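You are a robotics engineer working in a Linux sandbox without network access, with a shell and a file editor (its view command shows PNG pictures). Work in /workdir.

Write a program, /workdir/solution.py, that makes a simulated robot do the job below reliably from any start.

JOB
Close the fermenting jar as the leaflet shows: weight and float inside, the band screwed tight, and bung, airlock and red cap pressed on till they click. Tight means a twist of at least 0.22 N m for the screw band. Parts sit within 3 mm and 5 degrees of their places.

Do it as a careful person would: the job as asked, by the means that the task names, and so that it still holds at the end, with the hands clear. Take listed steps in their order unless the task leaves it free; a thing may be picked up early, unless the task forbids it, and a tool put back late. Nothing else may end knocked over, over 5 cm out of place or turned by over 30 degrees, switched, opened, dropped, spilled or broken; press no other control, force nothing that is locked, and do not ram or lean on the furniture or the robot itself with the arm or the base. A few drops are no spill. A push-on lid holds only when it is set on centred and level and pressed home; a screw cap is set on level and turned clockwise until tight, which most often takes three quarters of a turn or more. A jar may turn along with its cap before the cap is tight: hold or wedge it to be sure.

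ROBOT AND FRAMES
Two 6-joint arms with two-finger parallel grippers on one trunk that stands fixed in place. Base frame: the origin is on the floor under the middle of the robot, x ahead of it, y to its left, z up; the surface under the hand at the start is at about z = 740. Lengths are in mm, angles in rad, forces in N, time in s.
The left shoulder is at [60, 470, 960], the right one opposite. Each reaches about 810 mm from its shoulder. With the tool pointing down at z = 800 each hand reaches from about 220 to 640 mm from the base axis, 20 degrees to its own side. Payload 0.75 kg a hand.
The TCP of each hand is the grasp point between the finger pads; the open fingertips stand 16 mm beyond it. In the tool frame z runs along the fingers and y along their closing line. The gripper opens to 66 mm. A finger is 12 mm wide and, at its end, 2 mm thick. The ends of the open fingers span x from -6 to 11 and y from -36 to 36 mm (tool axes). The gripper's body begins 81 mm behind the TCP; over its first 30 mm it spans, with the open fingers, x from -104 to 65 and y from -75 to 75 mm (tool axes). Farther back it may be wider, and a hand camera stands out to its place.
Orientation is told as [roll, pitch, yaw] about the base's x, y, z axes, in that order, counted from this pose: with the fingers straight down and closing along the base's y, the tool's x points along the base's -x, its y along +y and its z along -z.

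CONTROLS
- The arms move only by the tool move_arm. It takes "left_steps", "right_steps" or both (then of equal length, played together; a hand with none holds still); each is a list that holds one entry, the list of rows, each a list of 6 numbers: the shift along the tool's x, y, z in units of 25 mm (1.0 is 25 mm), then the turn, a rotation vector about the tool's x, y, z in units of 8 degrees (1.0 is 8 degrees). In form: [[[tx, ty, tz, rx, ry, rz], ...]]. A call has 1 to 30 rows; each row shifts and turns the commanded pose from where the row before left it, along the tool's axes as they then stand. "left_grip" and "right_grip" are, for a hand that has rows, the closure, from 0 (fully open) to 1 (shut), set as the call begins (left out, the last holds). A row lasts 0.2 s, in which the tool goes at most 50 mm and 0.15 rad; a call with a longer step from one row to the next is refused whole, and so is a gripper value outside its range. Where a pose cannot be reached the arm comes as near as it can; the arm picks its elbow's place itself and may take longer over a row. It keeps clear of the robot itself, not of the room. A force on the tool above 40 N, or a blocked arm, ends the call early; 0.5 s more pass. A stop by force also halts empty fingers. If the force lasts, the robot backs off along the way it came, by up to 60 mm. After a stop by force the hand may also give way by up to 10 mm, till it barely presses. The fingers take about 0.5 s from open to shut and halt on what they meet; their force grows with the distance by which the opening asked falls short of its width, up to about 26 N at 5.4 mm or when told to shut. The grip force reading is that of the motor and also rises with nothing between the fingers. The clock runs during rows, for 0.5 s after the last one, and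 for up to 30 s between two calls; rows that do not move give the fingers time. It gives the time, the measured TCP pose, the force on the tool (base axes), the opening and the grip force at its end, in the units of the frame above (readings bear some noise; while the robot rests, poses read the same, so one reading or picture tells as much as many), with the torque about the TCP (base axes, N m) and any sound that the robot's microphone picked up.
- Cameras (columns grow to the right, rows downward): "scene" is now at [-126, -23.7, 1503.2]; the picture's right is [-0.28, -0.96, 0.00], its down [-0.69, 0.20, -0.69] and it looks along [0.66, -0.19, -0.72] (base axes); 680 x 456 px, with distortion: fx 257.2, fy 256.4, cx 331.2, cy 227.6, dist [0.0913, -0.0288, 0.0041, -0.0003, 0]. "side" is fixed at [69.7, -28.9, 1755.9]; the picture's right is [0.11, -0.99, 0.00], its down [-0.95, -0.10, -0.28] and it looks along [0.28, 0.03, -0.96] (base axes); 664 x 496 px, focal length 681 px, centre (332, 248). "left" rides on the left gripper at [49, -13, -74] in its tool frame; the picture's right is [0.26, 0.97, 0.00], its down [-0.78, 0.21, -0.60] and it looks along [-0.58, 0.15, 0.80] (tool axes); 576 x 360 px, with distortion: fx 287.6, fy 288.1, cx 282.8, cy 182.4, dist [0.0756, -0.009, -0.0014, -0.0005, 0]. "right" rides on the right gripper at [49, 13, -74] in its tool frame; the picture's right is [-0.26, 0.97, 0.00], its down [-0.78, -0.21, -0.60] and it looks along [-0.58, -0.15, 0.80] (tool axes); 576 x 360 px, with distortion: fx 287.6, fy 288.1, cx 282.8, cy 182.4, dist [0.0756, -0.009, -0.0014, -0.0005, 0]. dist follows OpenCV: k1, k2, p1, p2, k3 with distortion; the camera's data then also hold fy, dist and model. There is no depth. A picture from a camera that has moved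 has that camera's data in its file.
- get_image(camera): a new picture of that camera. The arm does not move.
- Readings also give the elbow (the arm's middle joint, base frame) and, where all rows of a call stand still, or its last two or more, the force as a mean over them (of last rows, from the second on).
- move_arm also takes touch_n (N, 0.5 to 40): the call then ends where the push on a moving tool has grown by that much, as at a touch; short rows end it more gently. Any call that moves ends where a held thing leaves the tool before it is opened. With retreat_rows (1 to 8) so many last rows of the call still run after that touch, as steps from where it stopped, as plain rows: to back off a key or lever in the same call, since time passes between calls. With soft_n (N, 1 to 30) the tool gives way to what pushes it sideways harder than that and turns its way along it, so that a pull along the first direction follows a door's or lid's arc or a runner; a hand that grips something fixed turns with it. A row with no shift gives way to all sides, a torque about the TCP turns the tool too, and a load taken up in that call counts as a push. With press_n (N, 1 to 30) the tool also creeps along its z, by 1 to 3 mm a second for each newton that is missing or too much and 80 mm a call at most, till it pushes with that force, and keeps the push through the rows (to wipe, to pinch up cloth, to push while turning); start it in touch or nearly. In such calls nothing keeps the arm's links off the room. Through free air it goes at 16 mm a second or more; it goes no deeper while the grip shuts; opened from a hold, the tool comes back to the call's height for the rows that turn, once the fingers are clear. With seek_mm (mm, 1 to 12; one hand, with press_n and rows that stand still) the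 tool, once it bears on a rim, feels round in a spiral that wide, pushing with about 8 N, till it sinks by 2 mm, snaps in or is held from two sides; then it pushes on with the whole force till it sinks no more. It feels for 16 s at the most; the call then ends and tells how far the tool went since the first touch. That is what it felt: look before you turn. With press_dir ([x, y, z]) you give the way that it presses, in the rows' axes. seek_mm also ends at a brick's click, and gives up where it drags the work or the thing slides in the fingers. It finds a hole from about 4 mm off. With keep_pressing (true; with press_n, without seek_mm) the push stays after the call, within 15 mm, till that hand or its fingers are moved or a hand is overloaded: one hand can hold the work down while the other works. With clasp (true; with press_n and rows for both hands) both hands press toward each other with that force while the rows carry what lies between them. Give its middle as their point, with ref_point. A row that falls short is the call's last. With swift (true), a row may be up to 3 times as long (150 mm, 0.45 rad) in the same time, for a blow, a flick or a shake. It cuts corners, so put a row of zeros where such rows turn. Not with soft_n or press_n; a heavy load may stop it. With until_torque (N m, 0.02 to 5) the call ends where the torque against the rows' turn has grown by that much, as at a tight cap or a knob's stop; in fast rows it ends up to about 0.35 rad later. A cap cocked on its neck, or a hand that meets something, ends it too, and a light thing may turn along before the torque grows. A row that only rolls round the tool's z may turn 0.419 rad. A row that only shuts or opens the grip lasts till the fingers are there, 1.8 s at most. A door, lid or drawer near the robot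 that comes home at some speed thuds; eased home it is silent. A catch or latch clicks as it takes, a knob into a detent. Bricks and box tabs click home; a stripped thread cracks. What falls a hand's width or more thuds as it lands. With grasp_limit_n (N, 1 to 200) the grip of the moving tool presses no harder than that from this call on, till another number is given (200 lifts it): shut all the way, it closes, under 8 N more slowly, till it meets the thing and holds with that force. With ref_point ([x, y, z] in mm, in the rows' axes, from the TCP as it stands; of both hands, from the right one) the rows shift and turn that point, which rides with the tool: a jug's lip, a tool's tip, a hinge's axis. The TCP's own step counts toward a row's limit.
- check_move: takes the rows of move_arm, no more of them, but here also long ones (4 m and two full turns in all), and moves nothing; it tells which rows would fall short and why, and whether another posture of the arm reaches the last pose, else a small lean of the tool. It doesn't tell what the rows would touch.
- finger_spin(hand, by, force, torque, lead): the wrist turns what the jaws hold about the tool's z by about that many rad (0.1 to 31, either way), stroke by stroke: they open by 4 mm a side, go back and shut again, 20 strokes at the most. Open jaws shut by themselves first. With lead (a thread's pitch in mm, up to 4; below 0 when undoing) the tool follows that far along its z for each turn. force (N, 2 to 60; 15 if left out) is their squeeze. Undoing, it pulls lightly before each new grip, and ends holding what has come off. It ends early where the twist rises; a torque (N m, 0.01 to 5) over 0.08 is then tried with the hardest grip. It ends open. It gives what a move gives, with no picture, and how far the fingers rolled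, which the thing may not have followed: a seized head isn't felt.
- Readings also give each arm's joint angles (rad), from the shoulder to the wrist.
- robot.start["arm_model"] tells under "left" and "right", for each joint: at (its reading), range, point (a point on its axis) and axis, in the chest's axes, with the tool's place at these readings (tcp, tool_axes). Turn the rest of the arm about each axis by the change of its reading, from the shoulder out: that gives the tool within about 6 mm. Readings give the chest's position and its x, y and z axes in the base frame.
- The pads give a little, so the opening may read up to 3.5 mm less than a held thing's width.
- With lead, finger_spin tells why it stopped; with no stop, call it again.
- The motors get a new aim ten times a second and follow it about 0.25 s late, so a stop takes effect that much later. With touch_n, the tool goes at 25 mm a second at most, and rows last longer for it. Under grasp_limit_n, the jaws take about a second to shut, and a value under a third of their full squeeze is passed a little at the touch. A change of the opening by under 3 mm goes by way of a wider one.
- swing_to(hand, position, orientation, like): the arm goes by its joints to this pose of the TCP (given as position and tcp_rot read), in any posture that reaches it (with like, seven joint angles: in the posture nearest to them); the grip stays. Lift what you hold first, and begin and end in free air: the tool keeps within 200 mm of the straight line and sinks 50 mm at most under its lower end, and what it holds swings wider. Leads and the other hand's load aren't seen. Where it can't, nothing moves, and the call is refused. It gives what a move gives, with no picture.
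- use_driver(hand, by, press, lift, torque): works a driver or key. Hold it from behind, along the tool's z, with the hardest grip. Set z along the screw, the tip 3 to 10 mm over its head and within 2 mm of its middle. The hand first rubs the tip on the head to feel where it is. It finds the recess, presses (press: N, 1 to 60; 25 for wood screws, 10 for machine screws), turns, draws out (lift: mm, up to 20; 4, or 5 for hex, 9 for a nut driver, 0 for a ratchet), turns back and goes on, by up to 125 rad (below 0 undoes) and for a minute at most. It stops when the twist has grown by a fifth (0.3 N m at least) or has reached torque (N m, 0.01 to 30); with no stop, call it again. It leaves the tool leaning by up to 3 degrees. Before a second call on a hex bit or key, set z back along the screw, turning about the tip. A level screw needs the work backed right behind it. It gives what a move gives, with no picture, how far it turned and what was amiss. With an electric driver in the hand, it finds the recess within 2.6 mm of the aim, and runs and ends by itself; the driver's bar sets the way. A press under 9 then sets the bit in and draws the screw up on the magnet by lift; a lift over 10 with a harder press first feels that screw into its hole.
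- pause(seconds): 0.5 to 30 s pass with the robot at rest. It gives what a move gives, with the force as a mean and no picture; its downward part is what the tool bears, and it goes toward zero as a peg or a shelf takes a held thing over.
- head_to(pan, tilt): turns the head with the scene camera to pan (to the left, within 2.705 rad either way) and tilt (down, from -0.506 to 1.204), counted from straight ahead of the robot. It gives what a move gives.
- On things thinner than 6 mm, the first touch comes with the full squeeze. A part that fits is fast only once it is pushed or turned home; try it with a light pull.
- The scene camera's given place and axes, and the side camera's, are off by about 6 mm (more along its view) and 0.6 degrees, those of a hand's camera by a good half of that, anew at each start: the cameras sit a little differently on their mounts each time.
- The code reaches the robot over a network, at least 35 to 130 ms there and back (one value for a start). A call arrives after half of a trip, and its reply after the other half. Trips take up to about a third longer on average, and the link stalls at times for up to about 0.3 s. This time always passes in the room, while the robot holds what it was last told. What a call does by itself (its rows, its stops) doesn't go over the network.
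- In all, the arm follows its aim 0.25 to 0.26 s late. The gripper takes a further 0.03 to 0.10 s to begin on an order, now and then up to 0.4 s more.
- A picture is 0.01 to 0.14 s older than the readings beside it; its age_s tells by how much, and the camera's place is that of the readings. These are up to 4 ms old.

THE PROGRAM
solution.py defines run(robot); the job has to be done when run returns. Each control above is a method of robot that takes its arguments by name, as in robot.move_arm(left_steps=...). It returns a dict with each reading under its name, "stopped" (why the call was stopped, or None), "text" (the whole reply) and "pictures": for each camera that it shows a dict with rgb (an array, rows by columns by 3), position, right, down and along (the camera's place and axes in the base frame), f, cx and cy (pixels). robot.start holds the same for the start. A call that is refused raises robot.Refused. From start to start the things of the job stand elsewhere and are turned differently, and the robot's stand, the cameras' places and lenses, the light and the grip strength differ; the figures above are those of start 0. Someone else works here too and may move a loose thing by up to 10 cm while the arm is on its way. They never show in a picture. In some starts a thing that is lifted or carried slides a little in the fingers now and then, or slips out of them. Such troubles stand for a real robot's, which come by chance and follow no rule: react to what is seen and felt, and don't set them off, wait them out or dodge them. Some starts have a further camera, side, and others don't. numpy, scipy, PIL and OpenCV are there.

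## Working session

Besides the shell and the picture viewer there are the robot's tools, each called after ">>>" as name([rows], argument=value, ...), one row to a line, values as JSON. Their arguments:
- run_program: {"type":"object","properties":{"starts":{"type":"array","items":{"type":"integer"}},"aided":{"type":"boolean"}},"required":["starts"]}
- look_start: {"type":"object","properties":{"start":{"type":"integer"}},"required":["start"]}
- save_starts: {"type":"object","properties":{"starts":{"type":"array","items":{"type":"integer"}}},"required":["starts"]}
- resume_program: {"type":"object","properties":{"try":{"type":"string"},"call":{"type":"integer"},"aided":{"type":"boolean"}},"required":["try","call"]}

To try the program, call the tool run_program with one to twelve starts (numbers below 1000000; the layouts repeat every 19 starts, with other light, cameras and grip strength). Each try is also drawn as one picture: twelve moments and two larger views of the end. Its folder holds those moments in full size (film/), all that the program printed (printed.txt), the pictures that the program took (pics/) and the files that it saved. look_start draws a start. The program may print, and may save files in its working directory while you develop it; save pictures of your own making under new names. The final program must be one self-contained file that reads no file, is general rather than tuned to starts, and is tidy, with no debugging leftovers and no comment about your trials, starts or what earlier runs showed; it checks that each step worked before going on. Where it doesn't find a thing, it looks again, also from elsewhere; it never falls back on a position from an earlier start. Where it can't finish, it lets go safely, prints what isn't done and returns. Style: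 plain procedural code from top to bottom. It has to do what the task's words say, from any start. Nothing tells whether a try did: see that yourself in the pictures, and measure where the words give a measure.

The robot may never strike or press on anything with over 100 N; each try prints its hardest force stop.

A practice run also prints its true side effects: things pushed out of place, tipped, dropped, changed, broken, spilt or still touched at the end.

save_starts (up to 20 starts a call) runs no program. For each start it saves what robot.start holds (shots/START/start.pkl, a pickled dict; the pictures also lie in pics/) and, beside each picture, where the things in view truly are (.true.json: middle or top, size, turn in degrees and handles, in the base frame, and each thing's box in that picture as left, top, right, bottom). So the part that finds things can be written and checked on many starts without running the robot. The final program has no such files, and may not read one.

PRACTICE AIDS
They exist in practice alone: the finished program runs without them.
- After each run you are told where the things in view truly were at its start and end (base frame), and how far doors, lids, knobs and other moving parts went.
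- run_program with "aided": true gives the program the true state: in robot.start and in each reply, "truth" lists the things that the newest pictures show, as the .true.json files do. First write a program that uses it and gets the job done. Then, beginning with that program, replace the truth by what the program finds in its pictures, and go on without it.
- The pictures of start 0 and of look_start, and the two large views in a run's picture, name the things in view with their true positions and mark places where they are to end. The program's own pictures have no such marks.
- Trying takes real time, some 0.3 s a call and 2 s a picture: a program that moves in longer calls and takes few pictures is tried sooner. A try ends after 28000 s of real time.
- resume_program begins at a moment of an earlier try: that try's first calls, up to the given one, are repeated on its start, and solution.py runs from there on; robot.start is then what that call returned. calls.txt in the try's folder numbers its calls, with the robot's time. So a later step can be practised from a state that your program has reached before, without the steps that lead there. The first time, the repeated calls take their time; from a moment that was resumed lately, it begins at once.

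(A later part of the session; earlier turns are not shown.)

```bash
cd /workdir; cat > tools_list.py <<'E'
import pickle,json,glob,sys
for i in map(int,sys.argv[1:]):
    s=pickle.load(open(f'shots/{i}/start.pkl','rb'))
    T={}
    for f in glob.glob(f'shots/{i}/pics/*.true.json'):
        for t in json.load(open(f))['things']: T[t['name']]=t
    print('---',i,list(s['pictures']),s['left_position'],s['right_position'],s['chest position'],s['head pan, tilt'], s['arm_model']['left']['point'][1])
    for c,p in s['pictures'].items(): print('   cam',c,p['position'],p['f'],p['cx'],p['cy'],p['rgb'].shape)
    for n,t in sorted(T.items()): print('   ',n,t['centre'],t['size'],t['yaw'],t['tilt'],t['foot_top_z'], {k:v for k,v in t.items() if k not in('name','centre','size','yaw','tilt','foot_top_z','box')})
E
python3 tools_list.py $(seq 0 19)
```

```text
--- 0 ['scene', 'right', 'left', 'side'] [299.3, 189.1, 1104.3] [330.4, -121.7, 998.1] [-0.0, 0.0, 959.8] [-0.284, 0.806] [60.0, 470.0, 0.0]
   cam scene [-126.   -23.7 1503.2] 257.2 331.2 227.6 (456, 680, 3)
   cam right [ 284.1 -109.8 1073.5] 287.6 282.8 182.4 (360, 576, 3)
   cam left [ 252.   176.  1178.4] 287.6 282.8 182.4 (360, 576, 3)
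   cam side [  69.7  -28.9 1755.9] 681.4 332.0 248.0 (496, 664, 3)
    airlock [438.0, 141.0, 778.0] [32.0, 32.0, 76.0] -114.0 0 [740.0, 816.0] {}
    airlock cap [290.0, -198.0, 764.0] [38.0, 38.0, 12.0] -90.0 0 [758.0, 770.0] {}
    airlock float [285.0, -85.0, 779.0] [24.0, 24.0, 41.0] -90.0 0 [758.0, 799.0] {}
    airlock lid [370.0, -25.0, 767.0] [57.0, 57.0, 18.0] -90.0 0 [758.0, 776.0] {}
    airlock parts board [330.0, -110.0, 749.0] [250.0, 160.0, 19.0] -90.0 0 [740.0, 758.0] {}
    fermenting jar [335.0, 107.0, 807.0] [70.0, 70.0, 135.0] -3.0 0 [740.0, 875.0] {}
    fermenting jar leaflet [638.0, 130.0, 873.0] [420.0, 193.0, 265.0] -93.0 0 [740.0, 1005.0] {}
    pickling weight [290.0, -25.0, 771.0] [47.0, 46.0, 26.0] -90.0 0 [758.0, 784.0] {}
    rubber bung [288.0, -264.0, 752.0] [24.0, 24.0, 24.0] 42.0 0 [740.0, 764.0] {}
    screw band [365.0, -110.0, 767.0] [64.0, 64.0, 18.0] -90.0 0 [758.0, 776.0] {}
--- 1 ['scene', 'right', 'left', 'side'] [311.7, 166.4, 1061.2] [345.5, -65.3, 997.3] [-0.0, 0.0, 960.1] [0.337, 0.845] [60.0, 470.0, 0.0]
   cam scene [-129.3   27.2 1499.8] 268.9 331.2 227.6 (456, 680, 3)
   cam right [ 296.7  -50.  1072.9] 287.6 282.8 182.4 (360, 576, 3)
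   cam left [ 263.2  152.5 1135.2] 287.6 282.8 182.4 (360, 576, 3)
   cam side [ 238.9  262.3 1781.5] 588.4 332.0 248.0 (496, 664, 3)
    airlock [546.0, 42.0, 778.0] [32.0, 32.0, 76.0] -83.0 0 [740.0, 816.0] {}
    airlock cap [330.0, -186.0, 764.0] [38.0, 38.0, 12.0] -84.0 0 [758.0, 770.0] {}
    airlock float [313.0, -74.0, 779.0] [24.0, 24.0, 41.0] -84.0 0 [758.0, 799.0] {}
    airlock lid [392.0, -6.0, 767.0] [57.0, 57.0, 18.0] -84.0 0 [758.0, 776.0] {}
    airlock parts board [361.0, -95.0, 749.0] [250.0, 160.0, 19.0] -84.0 0 [740.0, 758.0] {}
    fermenting jar [531.0, 176.0, 807.0] [70.0, 70.0, 135.0] -137.0 0 [740.0, 875.0] {}
    pickling weight [313.0, -14.0, 771.0] [47.0, 46.0, 26.0] -84.0 0 [758.0, 784.0] {}
    rubber bung [448.0, 117.0, 752.0] [24.0, 24.0, 24.0] -72.0 0 [740.0, 764.0] {}
    screw band [396.0, -91.0, 767.0] [64.0, 64.0, 18.0] -84.0 0 [758.0, 776.0] {}
--- 2 ['scene', 'right', 'left', 'side'] [271.6, 99.8, 1079.4] [263.9, -117.7, 1073.1] [-0.2, 0.0, 960.0] [0.086, 0.951] [60.0, 470.0, 0.0]
   cam scene [-131.3    6.5 1491.5] 254.2 331.2 227.6 (456, 680, 3)
   cam right [ 215.4 -106.1 1148.7] 287.6 282.8 182.4 (360, 576, 3)
   cam left [ 224.5   86.2 1153. ] 287.6 282.8 182.4 (360, 576, 3)
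   cam side [ 609.    99.5 1866.8] 606.5 332.0 248.0 (496, 664, 3)
    airlock [365.0, 135.0, 778.0] [32.0, 32.0, 76.0] -109.0 0 [740.0, 816.0] {}
    airlock cap [349.0, -240.0, 764.0] [38.0, 38.0, 12.0] -84.0 0 [758.0, 770.0] {}
    airlock float [332.0, -128.0, 779.0] [24.0, 24.0, 41.0] -84.0 0 [758.0, 799.0] {}
    airlock lid [411.0, -60.0, 767.0] [57.0, 57.0, 18.0] -84.0 0 [758.0, 776.0] {}
    airlock parts board [379.0, -148.0, 749.0] [250.0, 160.0, 19.0] -84.0 0 [740.0, 758.0] {}
    fermenting jar [481.0, 71.0, 807.0] [70.0, 70.0, 135.0] -60.0 0 [740.0, 875.0] {}
    pickling weight [331.0, -68.0, 771.0] [47.0, 46.0, 26.0] -84.0 0 [758.0, 784.0] {}
    rubber bung [380.0, -377.0, 752.0] [24.0, 24.0, 24.0] -175.0 0 [740.0, 764.0] {}
    screw band [414.0, -145.0, 767.0] [64.0, 64.0, 18.0] -84.0 0 [758.0, 776.0] {}
--- 3 ['scene', 'right', 'left', 'side'] [325.5, 137.1, 1019.6] [261.7, -121.1, 1076.3] [-0.0, -0.1, 960.0] [-0.227, 0.888] [60.0, 470.0, 0.0]
   cam scene [-129.2  -17.9 1496.4] 266.3 331.2 227.6 (456, 680, 3)
   cam right [ 212.3 -106.5 1151.7] 287.6 282.8 182.4 (360, 576, 3)
   cam left [ 277.   122.7 1093.7] 287.6 282.8 182.4 (360, 576, 3)
   cam side [ 496.   300.3 1762.6] 512.7 332.0 248.0 (496, 664, 3)
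    airlock [574.0, -27.0, 778.0] [32.0, 32.0, 76.0] -31.0 0 [740.0, 816.0] {}
    airlock cap [348.0, -268.0, 764.0] [38.0, 38.0, 12.0] -86.0 0 [758.0, 770.0] {}
    airlock float [335.0, -156.0, 779.0] [24.0, 24.0, 41.0] -86.0 0 [758.0, 799.0] {}
    airlock lid [415.0, -90.0, 767.0] [57.0, 57.0, 18.0] -86.0 0 [758.0, 776.0] {}
    airlock parts board [381.0, -177.0, 749.0] [250.0, 160.0, 19.0] -86.0 0 [740.0, 758.0] {}
    fermenting jar [375.0, 161.0, 807.0] [70.0, 70.0, 135.0] -109.0 0 [740.0, 875.0] {}
    fermenting jar leaflet [732.0, 142.0, 873.0] [420.0, 193.0, 265.0] -97.0 0 [740.0, 1005.0] {}
    pickling weight [335.0, -96.0, 771.0] [47.0, 46.0, 26.0] -86.0 0 [758.0, 784.0] {}
    rubber bung [542.0, 114.0, 752.0] [24.0, 24.0, 24.0] -8.0 0 [740.0, 764.0] {}
    screw band [416.0, -175.0, 767.0] [64.0, 64.0, 18.0] -86.0 0 [758.0, 776.0] {}
--- 4 ['scene', 'right', 'left', 'side'] [339.7, 95.1, 997.5] [405.8, -294.1, 1047.8] [0.2, 0.1, 960.1] [-0.077, 1.077] [60.0, 470.0, 0.0]
   cam scene [-139.7   -5.1 1482.5] 342.4 331.2 227.6 (456, 680, 3)
   cam right [ 359.9 -280.2 1123.3] 287.6 282.8 182.4 (360, 576, 3)
   cam left [ 291.7   82.3 1071.6] 287.6 282.8 182.4 (360, 576, 3)
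   cam side [ 133.4 -298.2 1771.4] 582.4 332.0 248.0 (496, 664, 3)
    airlock [403.0, -34.0, 778.0] [32.0, 32.0, 76.0] -53.0 0 [740.0, 816.0] {}
    airlock cap [335.0, -395.0, 764.0] [38.0, 38.0, 12.0] -82.0 0 [758.0, 770.0] {}
    airlock float [314.0, -284.0, 779.0] [24.0, 24.0, 41.0] -82.0 0 [758.0, 799.0] {}
    airlock lid [390.0, -212.0, 767.0] [57.0, 57.0, 18.0] -82.0 0 [758.0, 776.0] {}
    airlock parts board [362.0, -302.0, 749.0] [250.0, 160.0, 19.0] -82.0 0 [740.0, 758.0] {}
    fermenting jar [337.0, 65.0, 807.0] [70.0, 70.0, 135.0] 28.0 0 [740.0, 875.0] {}
    fermenting jar leaflet [704.0, 10.0, 873.0] [420.0, 193.0, 265.0] -91.0 0 [740.0, 1005.0] {}
    pickling weight [311.0, -224.0, 771.0] [47.0, 46.0, 26.0] -82.0 0 [758.0, 784.0] {}
    rubber bung [482.0, -122.0, 752.0] [24.0, 24.0, 24.0] -21.0 0 [740.0, 764.0] {}
    screw band [397.0, -297.0, 767.0] [64.0, 64.0, 18.0] -82.0 0 [758.0, 776.0] {}
--- 5 ['scene', 'right', 'left', 'side'] [366.4, 264.9, 1028.8] [284.8, -45.2, 1064.5] [-0.0, -0.1, 960.0] [0.063, 1.134] [60.0, 470.0, 0.0]
   cam scene [-144.     4.  1478.7] 252.4 331.2 227.6 (456, 680, 3)
   cam right [ 236.9  -29.6 1140. ] 287.6 282.8 182.4 (360, 576, 3)
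   cam left [ 317.6  251.6 1102.9] 287.6 282.8 182.4 (360, 576, 3)
   cam side [ 534.4 -157.5 1756. ] 507.9 332.0 248.0 (496, 664, 3)
    airlock [436.0, 142.0, 778.0] [32.0, 32.0, 76.0] 38.0 0 [740.0, 816.0] {}
    airlock cap [349.0, -268.0, 764.0] [38.0, 38.0, 12.0] -89.0 0 [758.0, 770.0] {}
    airlock float [341.0, -155.0, 779.0] [24.0, 24.0, 41.0] -89.0 0 [758.0, 799.0] {}
    airlock lid [425.0, -93.0, 767.0] [57.0, 57.0, 18.0] -89.0 0 [758.0, 776.0] {}
    airlock parts board [387.0, -179.0, 749.0] [250.0, 160.0, 19.0] -89.0 0 [740.0, 758.0] {}
    fermenting jar [434.0, 244.0, 807.0] [70.0, 70.0, 135.0] 171.0 0 [740.0, 875.0] {}
    fermenting jar leaflet [667.0, 113.0, 873.0] [420.0, 193.0, 265.0] -107.0 0 [740.0, 1005.0] {}
    pickling weight [345.0, -95.0, 771.0] [47.0, 46.0, 26.0] -89.0 0 [758.0, 784.0] {}
    rubber bung [291.0, -12.0, 752.0] [24.0, 24.0, 24.0] -144.0 0 [740.0, 764.0] {}
    screw band [422.0, -178.0, 767.0] [64.0, 64.0, 18.0] -89.0 0 [758.0, 776.0] {}
--- 6 ['scene', 'right', 'left', 'side'] [265.1, 116.4, 1085.9] [301.0, -185.9, 1119.6] [0.0, -0.1, 960.2] [-0.108, 1.065] [60.0, 470.0, 0.0]
   cam scene [-138.7   -7.4 1482.7] 285.8 331.2 227.6 (456, 680, 3)
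   cam right [ 252.1 -170.3 1194.9] 287.6 282.8 182.4 (360, 576, 3)
   cam left [ 216.1  102.5 1159.8] 287.6 282.8 182.4 (360, 576, 3)
   cam side [ 453.1 -112.1 1779.5] 599.0 332.0 248.0 (496, 664, 3)
    airlock [473.0, -23.0, 778.0] [32.0, 32.0, 76.0] -92.0 0 [740.0, 816.0] {}
    airlock cap [301.0, -285.0, 764.0] [38.0, 38.0, 12.0] -101.0 0 [758.0, 770.0] {}
    airlock float [318.0, -174.0, 779.0] [24.0, 24.0, 41.0] -101.0 0 [758.0, 799.0] {}
    airlock lid [413.0, -131.0, 767.0] [57.0, 57.0, 18.0] -101.0 0 [758.0, 776.0] {}
    airlock parts board [357.0, -207.0, 749.0] [250.0, 160.0, 19.0] -101.0 0 [740.0, 758.0] {}
    fermenting jar [432.0, 89.0, 807.0] [70.0, 70.0, 135.0] 116.0 0 [740.0, 875.0] {}
    fermenting jar leaflet [630.0, 90.0, 873.0] [420.0, 193.0, 265.0] -82.0 0 [740.0, 1005.0] {}
    pickling weight [335.0, -116.0, 771.0] [47.0, 46.0, 26.0] -101.0 0 [758.0, 784.0] {}
    rubber bung [359.0, -397.0, 752.0] [24.0, 24.0, 24.0] -70.0 0 [740.0, 764.0] {}
    screw band [391.0, -214.0, 767.0] [64.0, 64.0, 18.0] -101.0 0 [758.0, 776.0] {}
--- 7 ['scene', 'right', 'left', 'side'] [303.3, 180.6, 1078.3] [320.0, -148.6, 1045.8] [-0.1, 0.0, 960.0] [0.339, 0.819] [60.0, 470.0, 0.0]
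   cam scene [-128.    27.8 1502.1] 253.3 331.2 227.6 (456, 680, 3)
   cam right [ 273.3 -135.1 1120.6] 287.6 282.8 182.4 (360, 576, 3)
   cam left [ 255.5  168.3 1152.5] 287.6 282.8 182.4 (360, 576, 3)
   cam side [ 159.5 -102.3 1747.4] 679.5 332.0 248.0 (496, 664, 3)
    airlock [559.0, -243.0, 778.0] [32.0, 32.0, 76.0] 170.0 0 [740.0, 816.0] {}
    airlock cap [357.0, -134.0, 764.0] [38.0, 38.0, 12.0] -81.0 0 [758.0, 770.0] {}
    airlock float [335.0, -23.0, 779.0] [24.0, 24.0, 41.0] -81.0 0 [758.0, 799.0] {}
    airlock lid [410.0, 49.0, 767.0] [57.0, 57.0, 18.0] -81.0 0 [758.0, 776.0] {}
    airlock parts board [383.0, -41.0, 749.0] [250.0, 160.0, 19.0] -81.0 0 [740.0, 758.0] {}
    fermenting jar [467.0, 195.0, 807.0] [70.0, 70.0, 135.0] 45.0 0 [740.0, 875.0] {}
    fermenting jar leaflet [680.0, 204.0, 873.0] [420.0, 193.0, 265.0] -85.0 0 [740.0, 1005.0] {}
    pickling weight [331.0, 37.0, 771.0] [47.0, 46.0, 26.0] -81.0 0 [758.0, 784.0] {}
    rubber bung [533.0, 23.0, 752.0] [24.0, 24.0, 24.0] -142.0 0 [740.0, 764.0] {}
    screw band [418.0, -36.0, 767.0] [64.0, 64.0, 18.0] -81.0 0 [758.0, 776.0] {}
--- 8 ['scene', 'right', 'left', 'side'] [279.8, 71.3, 1050.5] [310.5, -168.1, 1060.0] [0.1, -0.1, 960.1] [-0.246, 0.808] [60.0, 470.0, 0.0]
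   cam scene [-125.3  -20.5 1502.9] 252.5 331.2 227.6 (456, 680, 3)
   cam right [ 262.7 -153.4 1135.4] 287.6 282.8 182.4 (360, 576, 3)
   cam left [ 230.8   57.7 1124. ] 287.6 282.8 182.4 (360, 576, 3)
   cam side [ 622.4  -32.1 1812.7] 631.6 332.0 248.0 (496, 664, 3)
    airlock [485.0, -299.0, 778.0] [32.0, 32.0, 76.0] 49.0 0 [740.0, 816.0] {}
    airlock cap [320.0, -193.0, 764.0] [38.0, 38.0, 12.0] -91.0 0 [758.0, 770.0] {}
    airlock float [318.0, -79.0, 779.0] [24.0, 24.0, 41.0] -91.0 0 [758.0, 799.0] {}
    airlock lid [404.0, -22.0, 767.0] [57.0, 57.0, 18.0] -91.0 0 [758.0, 776.0] {}
    airlock parts board [362.0, -106.0, 749.0] [250.0, 160.0, 19.0] -91.0 0 [740.0, 758.0] {}
    fermenting jar [403.0, 103.0, 807.0] [70.0, 70.0, 135.0] 56.0 0 [740.0, 875.0] {}
    pickling weight [325.0, -20.0, 771.0] [47.0, 46.0, 26.0] -91.0 0 [758.0, 784.0] {}
    rubber bung [508.0, -113.0, 752.0] [24.0, 24.0, 24.0] -28.0 0 [740.0, 764.0] {}
    screw band [397.0, -106.0, 767.0] [64.0, 64.0, 18.0] -91.0 0 [758.0, 776.0] {}
--- 9 ['scene', 'right', 'left', 'side'] [346.0, 66.7, 997.2] [291.6, -200.0, 1115.5] [-0.0, -0.1, 960.1] [-0.391, 1.162] [60.0, 470.0, 0.0]
   cam scene [-150.6  -23.3 1477. ] 258.3 331.2 227.6 (456, 680, 3)
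   cam right [ 245.7 -186.3 1191.2] 287.6 282.8 182.4 (360, 576, 3)
   cam left [ 298.1   53.9 1071.2] 287.6 282.8 182.4 (360, 576, 3)
   cam side [  10.1  136.5 2140.5] 681.4 332.0 248.0 (496, 664, 3)
    airlock [293.0, -260.0, 778.0] [32.0, 32.0, 76.0] 119.0 0 [740.0, 816.0] {}
    airlock cap [390.0, -298.0, 764.0] [38.0, 38.0, 12.0] -90.0 0 [758.0, 770.0] {}
    airlock float [385.0, -185.0, 779.0] [24.0, 24.0, 41.0] -90.0 0 [758.0, 799.0] {}
    airlock lid [470.0, -125.0, 767.0] [57.0, 57.0, 18.0] -90.0 0 [758.0, 776.0] {}
    airlock parts board [430.0, -210.0, 749.0] [250.0, 160.0, 19.0] -90.0 0 [740.0, 758.0] {}
    fermenting jar [357.0, 11.0, 807.0] [70.0, 70.0, 135.0] -113.0 0 [740.0, 875.0] {}
    fermenting jar leaflet [752.0, 81.0, 873.0] [420.0, 193.0, 265.0] -104.0 0 [740.0, 1005.0] {}
    pickling weight [390.0, -125.0, 771.0] [47.0, 46.0, 26.0] -90.0 0 [758.0, 784.0] {}
    rubber bung [390.0, -235.0, 758.0] [24.0, 24.0, 24.0] -90.0 0 [746.0, 770.0] {}
    screw band [465.0, -210.0, 767.0] [64.0, 64.0, 18.0] -90.0 0 [758.0, 776.0] {}
--- 10 ['scene', 'right', 'left', 'side'] [326.3, 135.4, 998.8] [318.0, -153.8, 1064.8] [-0.0, 0.0, 959.9] [-0.082, 1.086] [60.0, 470.0, 0.0]
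   cam scene [-140.4   -5.5 1481.9] 302.8 331.2 227.6 (456, 680, 3)
   cam right [ 268.7 -139.6 1139.8] 287.6 282.8 182.4 (360, 576, 3)
   cam left [ 277.7  121.6 1072.6] 287.6 282.8 182.4 (360, 576, 3)
   cam side [ 201.4  240.1 1749.6] 613.9 332.0 248.0 (496, 664, 3)
    airlock [518.0, -174.0, 778.0] [32.0, 32.0, 76.0] 176.0 0 [740.0, 816.0] {}
    airlock cap [309.0, -190.0, 764.0] [38.0, 38.0, 12.0] -88.0 0 [758.0, 770.0] {}
    airlock float [300.0, -77.0, 779.0] [24.0, 24.0, 41.0] -88.0 0 [758.0, 799.0] {}
    airlock lid [383.0, -14.0, 767.0] [57.0, 57.0, 18.0] -88.0 0 [758.0, 776.0] {}
    airlock parts board [346.0, -101.0, 749.0] [250.0, 160.0, 19.0] -88.0 0 [740.0, 758.0] {}
    fermenting jar [479.0, 200.0, 807.0] [70.0, 70.0, 135.0] -86.0 0 [740.0, 875.0] {}
    fermenting jar leaflet [698.0, 256.0, 873.0] [420.0, 193.0, 265.0] -78.0 0 [740.0, 1005.0] {}
    pickling weight [303.0, -17.0, 771.0] [47.0, 46.0, 26.0] -88.0 0 [758.0, 784.0] {}
    rubber bung [512.0, -67.0, 752.0] [24.0, 24.0, 24.0] -26.0 0 [740.0, 764.0] {}
    screw band [381.0, -100.0, 767.0] [64.0, 64.0, 18.0] -88.0 0 [758.0, 776.0] {}
--- 11 ['scene', 'right', 'left', 'side'] [325.1, 138.2, 1049.1] [279.8, -71.3, 1061.7] [0.1, 0.1, 960.0] [-0.182, 1.108] [60.0, 470.0, 0.0]
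   cam scene [-142.9  -11.7 1480.3] 290.7 331.2 227.6 (456, 680, 3)
   cam right [ 231.7  -59.2 1136.7] 287.6 282.8 182.4 (360, 576, 3)
   cam left [ 277.9  125.  1123. ] 287.6 282.8 182.4 (360, 576, 3)
   cam side [ 532.4  130.9 1724.9] 676.2 332.0 248.0 (496, 664, 3)
    airlock [420.0, -2.0, 778.0] [32.0, 32.0, 76.0] -173.0 0 [740.0, 816.0] {}
    airlock cap [337.0, -285.0, 764.0] [38.0, 38.0, 12.0] -80.0 0 [758.0, 770.0] {}
    airlock float [311.0, -175.0, 779.0] [24.0, 24.0, 41.0] -80.0 0 [758.0, 799.0] {}
    airlock lid [384.0, -101.0, 767.0] [57.0, 57.0, 18.0] -80.0 0 [758.0, 776.0] {}
    airlock parts board [360.0, -192.0, 749.0] [250.0, 160.0, 19.0] -80.0 0 [740.0, 758.0] {}
    fermenting jar [396.0, 228.0, 807.0] [70.0, 70.0, 135.0] -142.0 0 [740.0, 875.0] {}
    fermenting jar leaflet [620.0, 142.0, 873.0] [420.0, 193.0, 265.0] -81.0 0 [740.0, 1005.0] {}
    pickling weight [305.0, -115.0, 771.0] [47.0, 46.0, 26.0] -80.0 0 [758.0, 784.0] {}
    rubber bung [292.0, -9.0, 752.0] [24.0, 24.0, 24.0] -149.0 0 [740.0, 764.0] {}
    screw band [395.0, -185.0, 767.0] [64.0, 64.0, 18.0] -80.0 0 [758.0, 776.0] {}
--- 12 ['scene', 'right', 'left', 'side'] [321.6, 146.1, 1047.4] [324.3, -138.8, 1045.0] [0.0, 0.1, 959.9] [0.065, 0.819] [60.0, 470.0, 0.0]
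   cam scene [-123.5    5.3 1502. ] 344.4 331.2 227.6 (456, 680, 3)
   cam right [ 274.9 -125.9 1120.5] 287.6 282.8 182.4 (360, 576, 3)
   cam left [ 273.6  131.9 1121.5] 287.6 282.8 182.4 (360, 576, 3)
   cam side [  13.2 -114.6 2008.7] 681.4 332.0 248.0 (496, 664, 3)
    airlock [569.0, -12.0, 778.0] [32.0, 32.0, 76.0] -79.0 0 [740.0, 816.0] {}
    airlock cap [340.0, -252.0, 764.0] [38.0, 38.0, 12.0] -79.0 0 [758.0, 770.0] {}
    airlock float [313.0, -142.0, 779.0] [24.0, 24.0, 41.0] -79.0 0 [758.0, 799.0] {}
    airlock lid [384.0, -66.0, 767.0] [57.0, 57.0, 18.0] -79.0 0 [758.0, 776.0] {}
    airlock parts board [362.0, -158.0, 749.0] [250.0, 160.0, 19.0] -79.0 0 [740.0, 758.0] {}
    fermenting jar [440.0, 88.0, 807.0] [70.0, 70.0, 135.0] 105.0 0 [740.0, 875.0] {}
    pickling weight [306.0, -82.0, 771.0] [47.0, 46.0, 26.0] -79.0 0 [758.0, 784.0] {}
    rubber bung [560.0, -94.0, 752.0] [24.0, 24.0, 24.0] 96.0 0 [740.0, 764.0] {}
    screw band [396.0, -151.0, 767.0] [64.0, 64.0, 18.0] -79.0 0 [758.0, 776.0] {}
--- 13 ['scene', 'right', 'left', 'side'] [329.8, 124.5, 1022.3] [317.8, -152.2, 1045.0] [-0.0, 0.0, 959.9] [-0.182, 0.949] [60.0, 470.0, 0.0]
   cam scene [-132.2  -13.8 1491.5] 272.9 331.2 227.6 (456, 680, 3)
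   cam right [ 270.4 -140.8 1120.4] 287.6 282.8 182.4 (360, 576, 3)
   cam left [ 283.1  111.3 1096.4] 287.6 282.8 182.4 (360, 576, 3)
   cam side [ 423.2  -89.5 1770. ] 496.4 332.0 248.0 (496, 664, 3)
    airlock [564.0, -270.0, 778.0] [32.0, 32.0, 76.0] -168.0 0 [740.0, 816.0] {}
    airlock cap [301.0, -188.0, 764.0] [38.0, 38.0, 12.0] -101.0 0 [758.0, 770.0] {}
    airlock float [316.0, -76.0, 779.0] [24.0, 24.0, 41.0] -101.0 0 [758.0, 799.0] {}
    airlock lid [411.0, -32.0, 767.0] [57.0, 57.0, 18.0] -101.0 0 [758.0, 776.0] {}
    airlock parts board [356.0, -108.0, 749.0] [250.0, 160.0, 19.0] -101.0 0 [740.0, 758.0] {}
    fermenting jar [395.0, 173.0, 807.0] [70.0, 70.0, 135.0] 71.0 0 [740.0, 875.0] {}
    pickling weight [332.0, -17.0, 771.0] [47.0, 46.0, 26.0] -101.0 0 [758.0, 784.0] {}
    rubber bung [538.0, 152.0, 752.0] [24.0, 24.0, 24.0] -97.0 0 [740.0, 764.0] {}
    screw band [390.0, -115.0, 767.0] [64.0, 64.0, 18.0] -101.0 0 [758.0, 776.0] {}
--- 14 ['scene', 'right', 'left', 'side'] [340.6, 93.3, 1043.1] [314.9, -159.9, 1073.6] [0.1, 0.0, 959.9] [-0.068, 0.846] [60.0, 470.0, 0.0]
   cam scene [-125.    -5.7 1499.7] 278.2 331.2 227.6 (456, 680, 3)
   cam right [ 268.1 -144.6 1149. ] 287.6 282.8 182.4 (360, 576, 3)
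   cam left [ 291.9   80.2 1116.9] 287.6 282.8 182.4 (360, 576, 3)
   cam side [  58.5  -72.9 1733. ] 673.5 332.0 248.0 (496, 664, 3)
    airlock [455.0, 47.0, 778.0] [32.0, 32.0, 76.0] -80.0 0 [740.0, 816.0] {}
    airlock cap [334.0, -286.0, 764.0] [38.0, 38.0, 12.0] -90.0 0 [758.0, 770.0] {}
    airlock float [330.0, -173.0, 779.0] [24.0, 24.0, 41.0] -90.0 0 [758.0, 799.0] {}
    airlock lid [415.0, -114.0, 767.0] [57.0, 57.0, 18.0] -90.0 0 [758.0, 776.0] {}
    airlock parts board [375.0, -199.0, 749.0] [250.0, 160.0, 19.0] -90.0 0 [740.0, 758.0] {}
    fermenting jar [377.0, 96.0, 807.0] [70.0, 70.0, 135.0] 91.0 0 [740.0, 875.0] {}
    pickling weight [335.0, -113.0, 771.0] [47.0, 46.0, 26.0] -90.0 0 [758.0, 784.0] {}
    rubber bung [551.0, -110.0, 752.0] [24.0, 24.0, 24.0] 107.0 0 [740.0, 764.0] {}
    screw band [410.0, -199.0, 767.0] [64.0, 64.0, 18.0] -90.0 0 [758.0, 776.0] {}
--- 15 ['scene', 'right', 'left', 'side'] [371.6, 188.7, 1025.9] [325.3, -135.4, 998.3] [-0.0, -0.1, 960.1] [0.072, 0.983] [60.0, 470.0, 0.0]
   cam scene [-133.2    5.3 1489.2] 309.3 331.2 227.6 (456, 680, 3)
   cam right [ 278.6 -120.5 1074.1] 287.6 282.8 182.4 (360, 576, 3)
   cam left [ 323.7  175.9 1100.4] 287.6 282.8 182.4 (360, 576, 3)
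   cam side [  97.4  155.  1773.6] 681.4 332.0 248.0 (496, 664, 3)
    airlock [523.0, -109.0, 778.0] [32.0, 32.0, 76.0] -56.0 0 [740.0, 816.0] {}
    airlock cap [295.0, -230.0, 764.0] [38.0, 38.0, 12.0] -88.0 0 [758.0, 770.0] {}
    airlock float [285.0, -117.0, 779.0] [24.0, 24.0, 41.0] -88.0 0 [758.0, 799.0] {}
    airlock lid [368.0, -53.0, 767.0] [57.0, 57.0, 18.0] -88.0 0 [758.0, 776.0] {}
    airlock parts board [331.0, -140.0, 749.0] [250.0, 160.0, 19.0] -88.0 0 [740.0, 758.0] {}
    fermenting jar [415.0, 115.0, 807.0] [70.0, 70.0, 135.0] 130.0 0 [740.0, 875.0] {}
    fermenting jar leaflet [669.0, 217.0, 873.0] [420.0, 193.0, 265.0] -96.0 0 [740.0, 1005.0] {}
    pickling weight [288.0, -57.0, 771.0] [47.0, 46.0, 26.0] -88.0 0 [758.0, 784.0] {}
    rubber bung [316.0, 175.0, 752.0] [24.0, 24.0, 24.0] 69.0 0 [740.0, 764.0] {}
    screw band [366.0, -139.0, 767.0] [64.0, 64.0, 18.0] -88.0 0 [758.0, 776.0] {}
--- 16 ['scene', 'right', 'left', 'side'] [349.3, 44.6, 997.0] [346.2, -232.2, 1032.4] [0.1, 0.0, 960.0] [-0.265, 0.812] [60.0, 470.0, 0.0]
   cam scene [-125.8  -22.1 1502.7] 291.3 331.2 227.6 (456, 680, 3)
   cam right [ 297.1 -219.2 1107.6] 287.6 282.8 182.4 (360, 576, 3)
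   cam left [ 300.1   29.5 1070.1] 287.6 282.8 182.4 (360, 576, 3)
   cam side [ 230.6 -196.7 1839.5] 568.6 332.0 248.0 (496, 664, 3)
    airlock [360.0, -388.0, 778.0] [32.0, 32.0, 76.0] -85.0 0 [740.0, 816.0] {}
    airlock cap [289.0, -191.0, 764.0] [38.0, 38.0, 12.0] -90.0 0 [758.0, 770.0] {}
    airlock float [284.0, -78.0, 779.0] [24.0, 24.0, 41.0] -90.0 0 [758.0, 799.0] {}
    airlock lid [370.0, -18.0, 767.0] [57.0, 57.0, 18.0] -90.0 0 [758.0, 776.0] {}
    airlock parts board [329.0, -103.0, 749.0] [250.0, 160.0, 19.0] -90.0 0 [740.0, 758.0] {}
    fermenting jar [495.0, 36.0, 807.0] [70.0, 70.0, 135.0] -127.0 0 [740.0, 875.0] {}
    fermenting jar leaflet [700.0, 206.0, 873.0] [420.0, 193.0, 265.0] -77.0 0 [740.0, 1005.0] {}
    pickling weight [290.0, -18.0, 771.0] [47.0, 46.0, 26.0] -90.0 0 [758.0, 784.0] {}
    rubber bung [479.0, -71.0, 752.0] [24.0, 24.0, 24.0] 22.0 0 [740.0, 764.0] {}
    screw band [364.0, -103.0, 767.0] [64.0, 64.0, 18.0] -90.0 0 [758.0, 776.0] {}
--- 17 ['scene', 'right', 'left', 'side'] [264.7, 115.9, 1090.8] [324.4, -138.4, 1021.0] [-0.0, 0.0, 959.8] [0.03, 0.846] [60.0, 470.0, 0.0]
   cam scene [-124.9    2.4 1499.7] 252.9 331.2 227.6 (456, 680, 3)
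   cam right [ 274.9 -124.9 1096.3] 287.6 282.8 182.4 (360, 576, 3)
   cam left [ 217.1  101.9 1164. ] 287.6 282.8 182.4 (360, 576, 3)
   cam side [ 590.6   78.2 1737.6] 681.4 332.0 248.0 (496, 664, 3)
    airlock [385.0, 45.0, 778.0] [32.0, 32.0, 76.0] -65.0 0 [740.0, 816.0] {}
    airlock cap [328.0, -203.0, 764.0] [38.0, 38.0, 12.0] -101.0 0 [758.0, 770.0] {}
    airlock float [344.0, -91.0, 779.0] [24.0, 24.0, 41.0] -101.0 0 [758.0, 799.0] {}
    airlock lid [438.0, -48.0, 767.0] [57.0, 57.0, 18.0] -101.0 0 [758.0, 776.0] {}
    airlock parts board [383.0, -124.0, 749.0] [250.0, 160.0, 19.0] -101.0 0 [740.0, 758.0] {}
    fermenting jar [408.0, 171.0, 807.0] [70.0, 70.0, 135.0] -108.0 0 [740.0, 875.0] {}
    pickling weight [360.0, -33.0, 771.0] [47.0, 46.0, 26.0] -101.0 0 [758.0, 784.0] {}
    rubber bung [439.0, 58.0, 752.0] [24.0, 24.0, 24.0] -165.0 0 [740.0, 764.0] {}
    screw band [418.0, -131.0, 767.0] [64.0, 64.0, 18.0] -101.0 0 [758.0, 776.0] {}
--- 18 ['scene', 'right', 'left', 'side'] [327.9, 131.7, 1022.7] [335.7, -106.4, 997.8] [0.1, 0.0, 959.9] [-0.173, 0.962] [60.0, 470.0, 0.0]
   cam scene [-132.8  -13.  1490.7] 269.6 331.2 227.6 (456, 680, 3)
   cam right [ 289.3  -92.7 1073.2] 287.6 282.8 182.4 (360, 576, 3)
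   cam left [ 280.   118.9 1096.7] 287.6 282.8 182.4 (360, 576, 3)
   cam side [ 610.8  -25.  1745.3] 681.4 332.0 248.0 (496, 664, 3)
    airlock [570.0, -42.0, 778.0] [32.0, 32.0, 76.0] 43.0 0 [740.0, 816.0] {}
    airlock cap [327.0, -206.0, 764.0] [38.0, 38.0, 12.0] -110.0 0 [758.0, 770.0] {}
    airlock float [361.0, -98.0, 779.0] [24.0, 24.0, 41.0] -110.0 0 [758.0, 799.0] {}
    airlock lid [461.0, -70.0, 767.0] [57.0, 57.0, 18.0] -110.0 0 [758.0, 776.0] {}
    airlock parts board [395.0, -137.0, 749.0] [250.0, 160.0, 19.0] -110.0 0 [740.0, 758.0] {}
    fermenting jar [534.0, 166.0, 807.0] [70.0, 70.0, 135.0] -126.0 0 [740.0, 875.0] {}
    pickling weight [386.0, -43.0, 771.0] [47.0, 46.0, 26.0] -110.0 0 [758.0, 784.0] {}
    rubber bung [390.0, 125.0, 752.0] [24.0, 24.0, 24.0] 153.0 0 [740.0, 764.0] {}
    screw band [428.0, -149.0, 767.0] [64.0, 64.0, 18.0] -110.0 0 [758.0, 776.0] {}
--- 19 ['scene', 'right', 'left', 'side'] [320.6, 149.0, 1045.1] [278.8, -73.5, 1046.8] [-0.0, -0.1, 959.9] [0.199, 0.979] [60.0, 470.0, 0.0]
   cam scene [-134.2   14.7 1489.4] 333.1 331.2 227.6 (456, 680, 3)
   cam right [ 231.3  -61.1 1122.2] 287.6 282.8 182.4 (360, 576, 3)
   cam left [ 273.5  135.4 1119.1] 287.6 282.8 182.4 (360, 576, 3)
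   cam side [ 399.8   66.6 1786.2] 591.3 332.0 248.0 (496, 664, 3)
    airlock [438.0, 141.0, 778.0] [32.0, 32.0, 76.0] -114.0 0 [740.0, 816.0] {}
    airlock cap [290.0, -198.0, 764.0] [38.0, 38.0, 12.0] -90.0 0 [758.0, 770.0] {}
    airlock float [285.0, -85.0, 779.0] [24.0, 24.0, 41.0] -90.0 0 [758.0, 799.0] {}
    airlock lid [370.0, -25.0, 767.0] [57.0, 57.0, 18.0] -90.0 0 [758.0, 776.0] {}
    airlock parts board [330.0, -110.0, 749.0] [250.0, 160.0, 19.0] -90.0 0 [740.0, 758.0] {}
    fermenting jar [335.0, 107.0, 807.0] [70.0, 70.0, 135.0] -3.0 0 [740.0, 875.0] {}
    fermenting jar leaflet [638.0, 130.0, 873.0] [420.0, 193.0, 265.0] -93.0 0 [740.0, 1005.0] {}
    pickling weight [290.0, -25.0, 771.0] [47.0, 46.0, 26.0] -90.0 0 [758.0, 784.0] {}
    rubber bung [288.0, -264.0, 752.0] [24.0, 24.0, 24.0] 42.0 0 [740.0, 764.0] {}
    screw band [365.0, -110.0, 767.0] [64.0, 64.0, 18.0] -90.0 0 [758.0, 776.0] {}
```

```bash
cd /workdir; mkdir -p v; cat > mont.py <<'E'
import sys,cv2,numpy as np
def mont(files,cols,out,scale=1.0,labels=None):
    ims=[cv2.imread(f) if isinstance(f,str) else f for f in files]
    ims=[cv2.resize(i,None,fx=scale,fy=scale,interpolation=cv2.INTER_CUBIC if scale>1 else cv2.INTER_AREA) for i in ims]
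    h=max(i.shape[0] for i in ims); w=max(i.shape[1] for i in ims)
    rows=(len(ims)+cols-1)//cols
    M=np.zeros((rows*h,cols*w,3),np.uint8)
    for k,i in enumerate(ims):
        r,c=divmod(k,cols); M[r*h:r*h+i.shape[0],c*w:c*w+i.shape[1]]=i
        lab=labels[k] if labels else (files[k].replace('/pics','').replace('.png','')[-34:] if isinstance(files[k],str) else str(k))
        cv2.putText(M,lab,(c*w+4,r*h+14),0,0.45,(0,0,0),3);cv2.putText(M,lab,(c*w+4,r*h+14),0,0.45,(0,255,255),1)
    cv2.imwrite(out,M)
if __name__=='__main__':
    mont(sys.argv[4:],int(sys.argv[2]),sys.argv[1],float(sys.argv[3]))
E
python3 mont.py v/a.png 3 1 shots/{1,2,3,4,5,6,7,8,9}/pics/000_scene.png; python3 mont.py v/b.png 3 1 shots/{1,2,3,4,5,6,7,8,9}/pics/000_side.png
```

```text
(no output)
```

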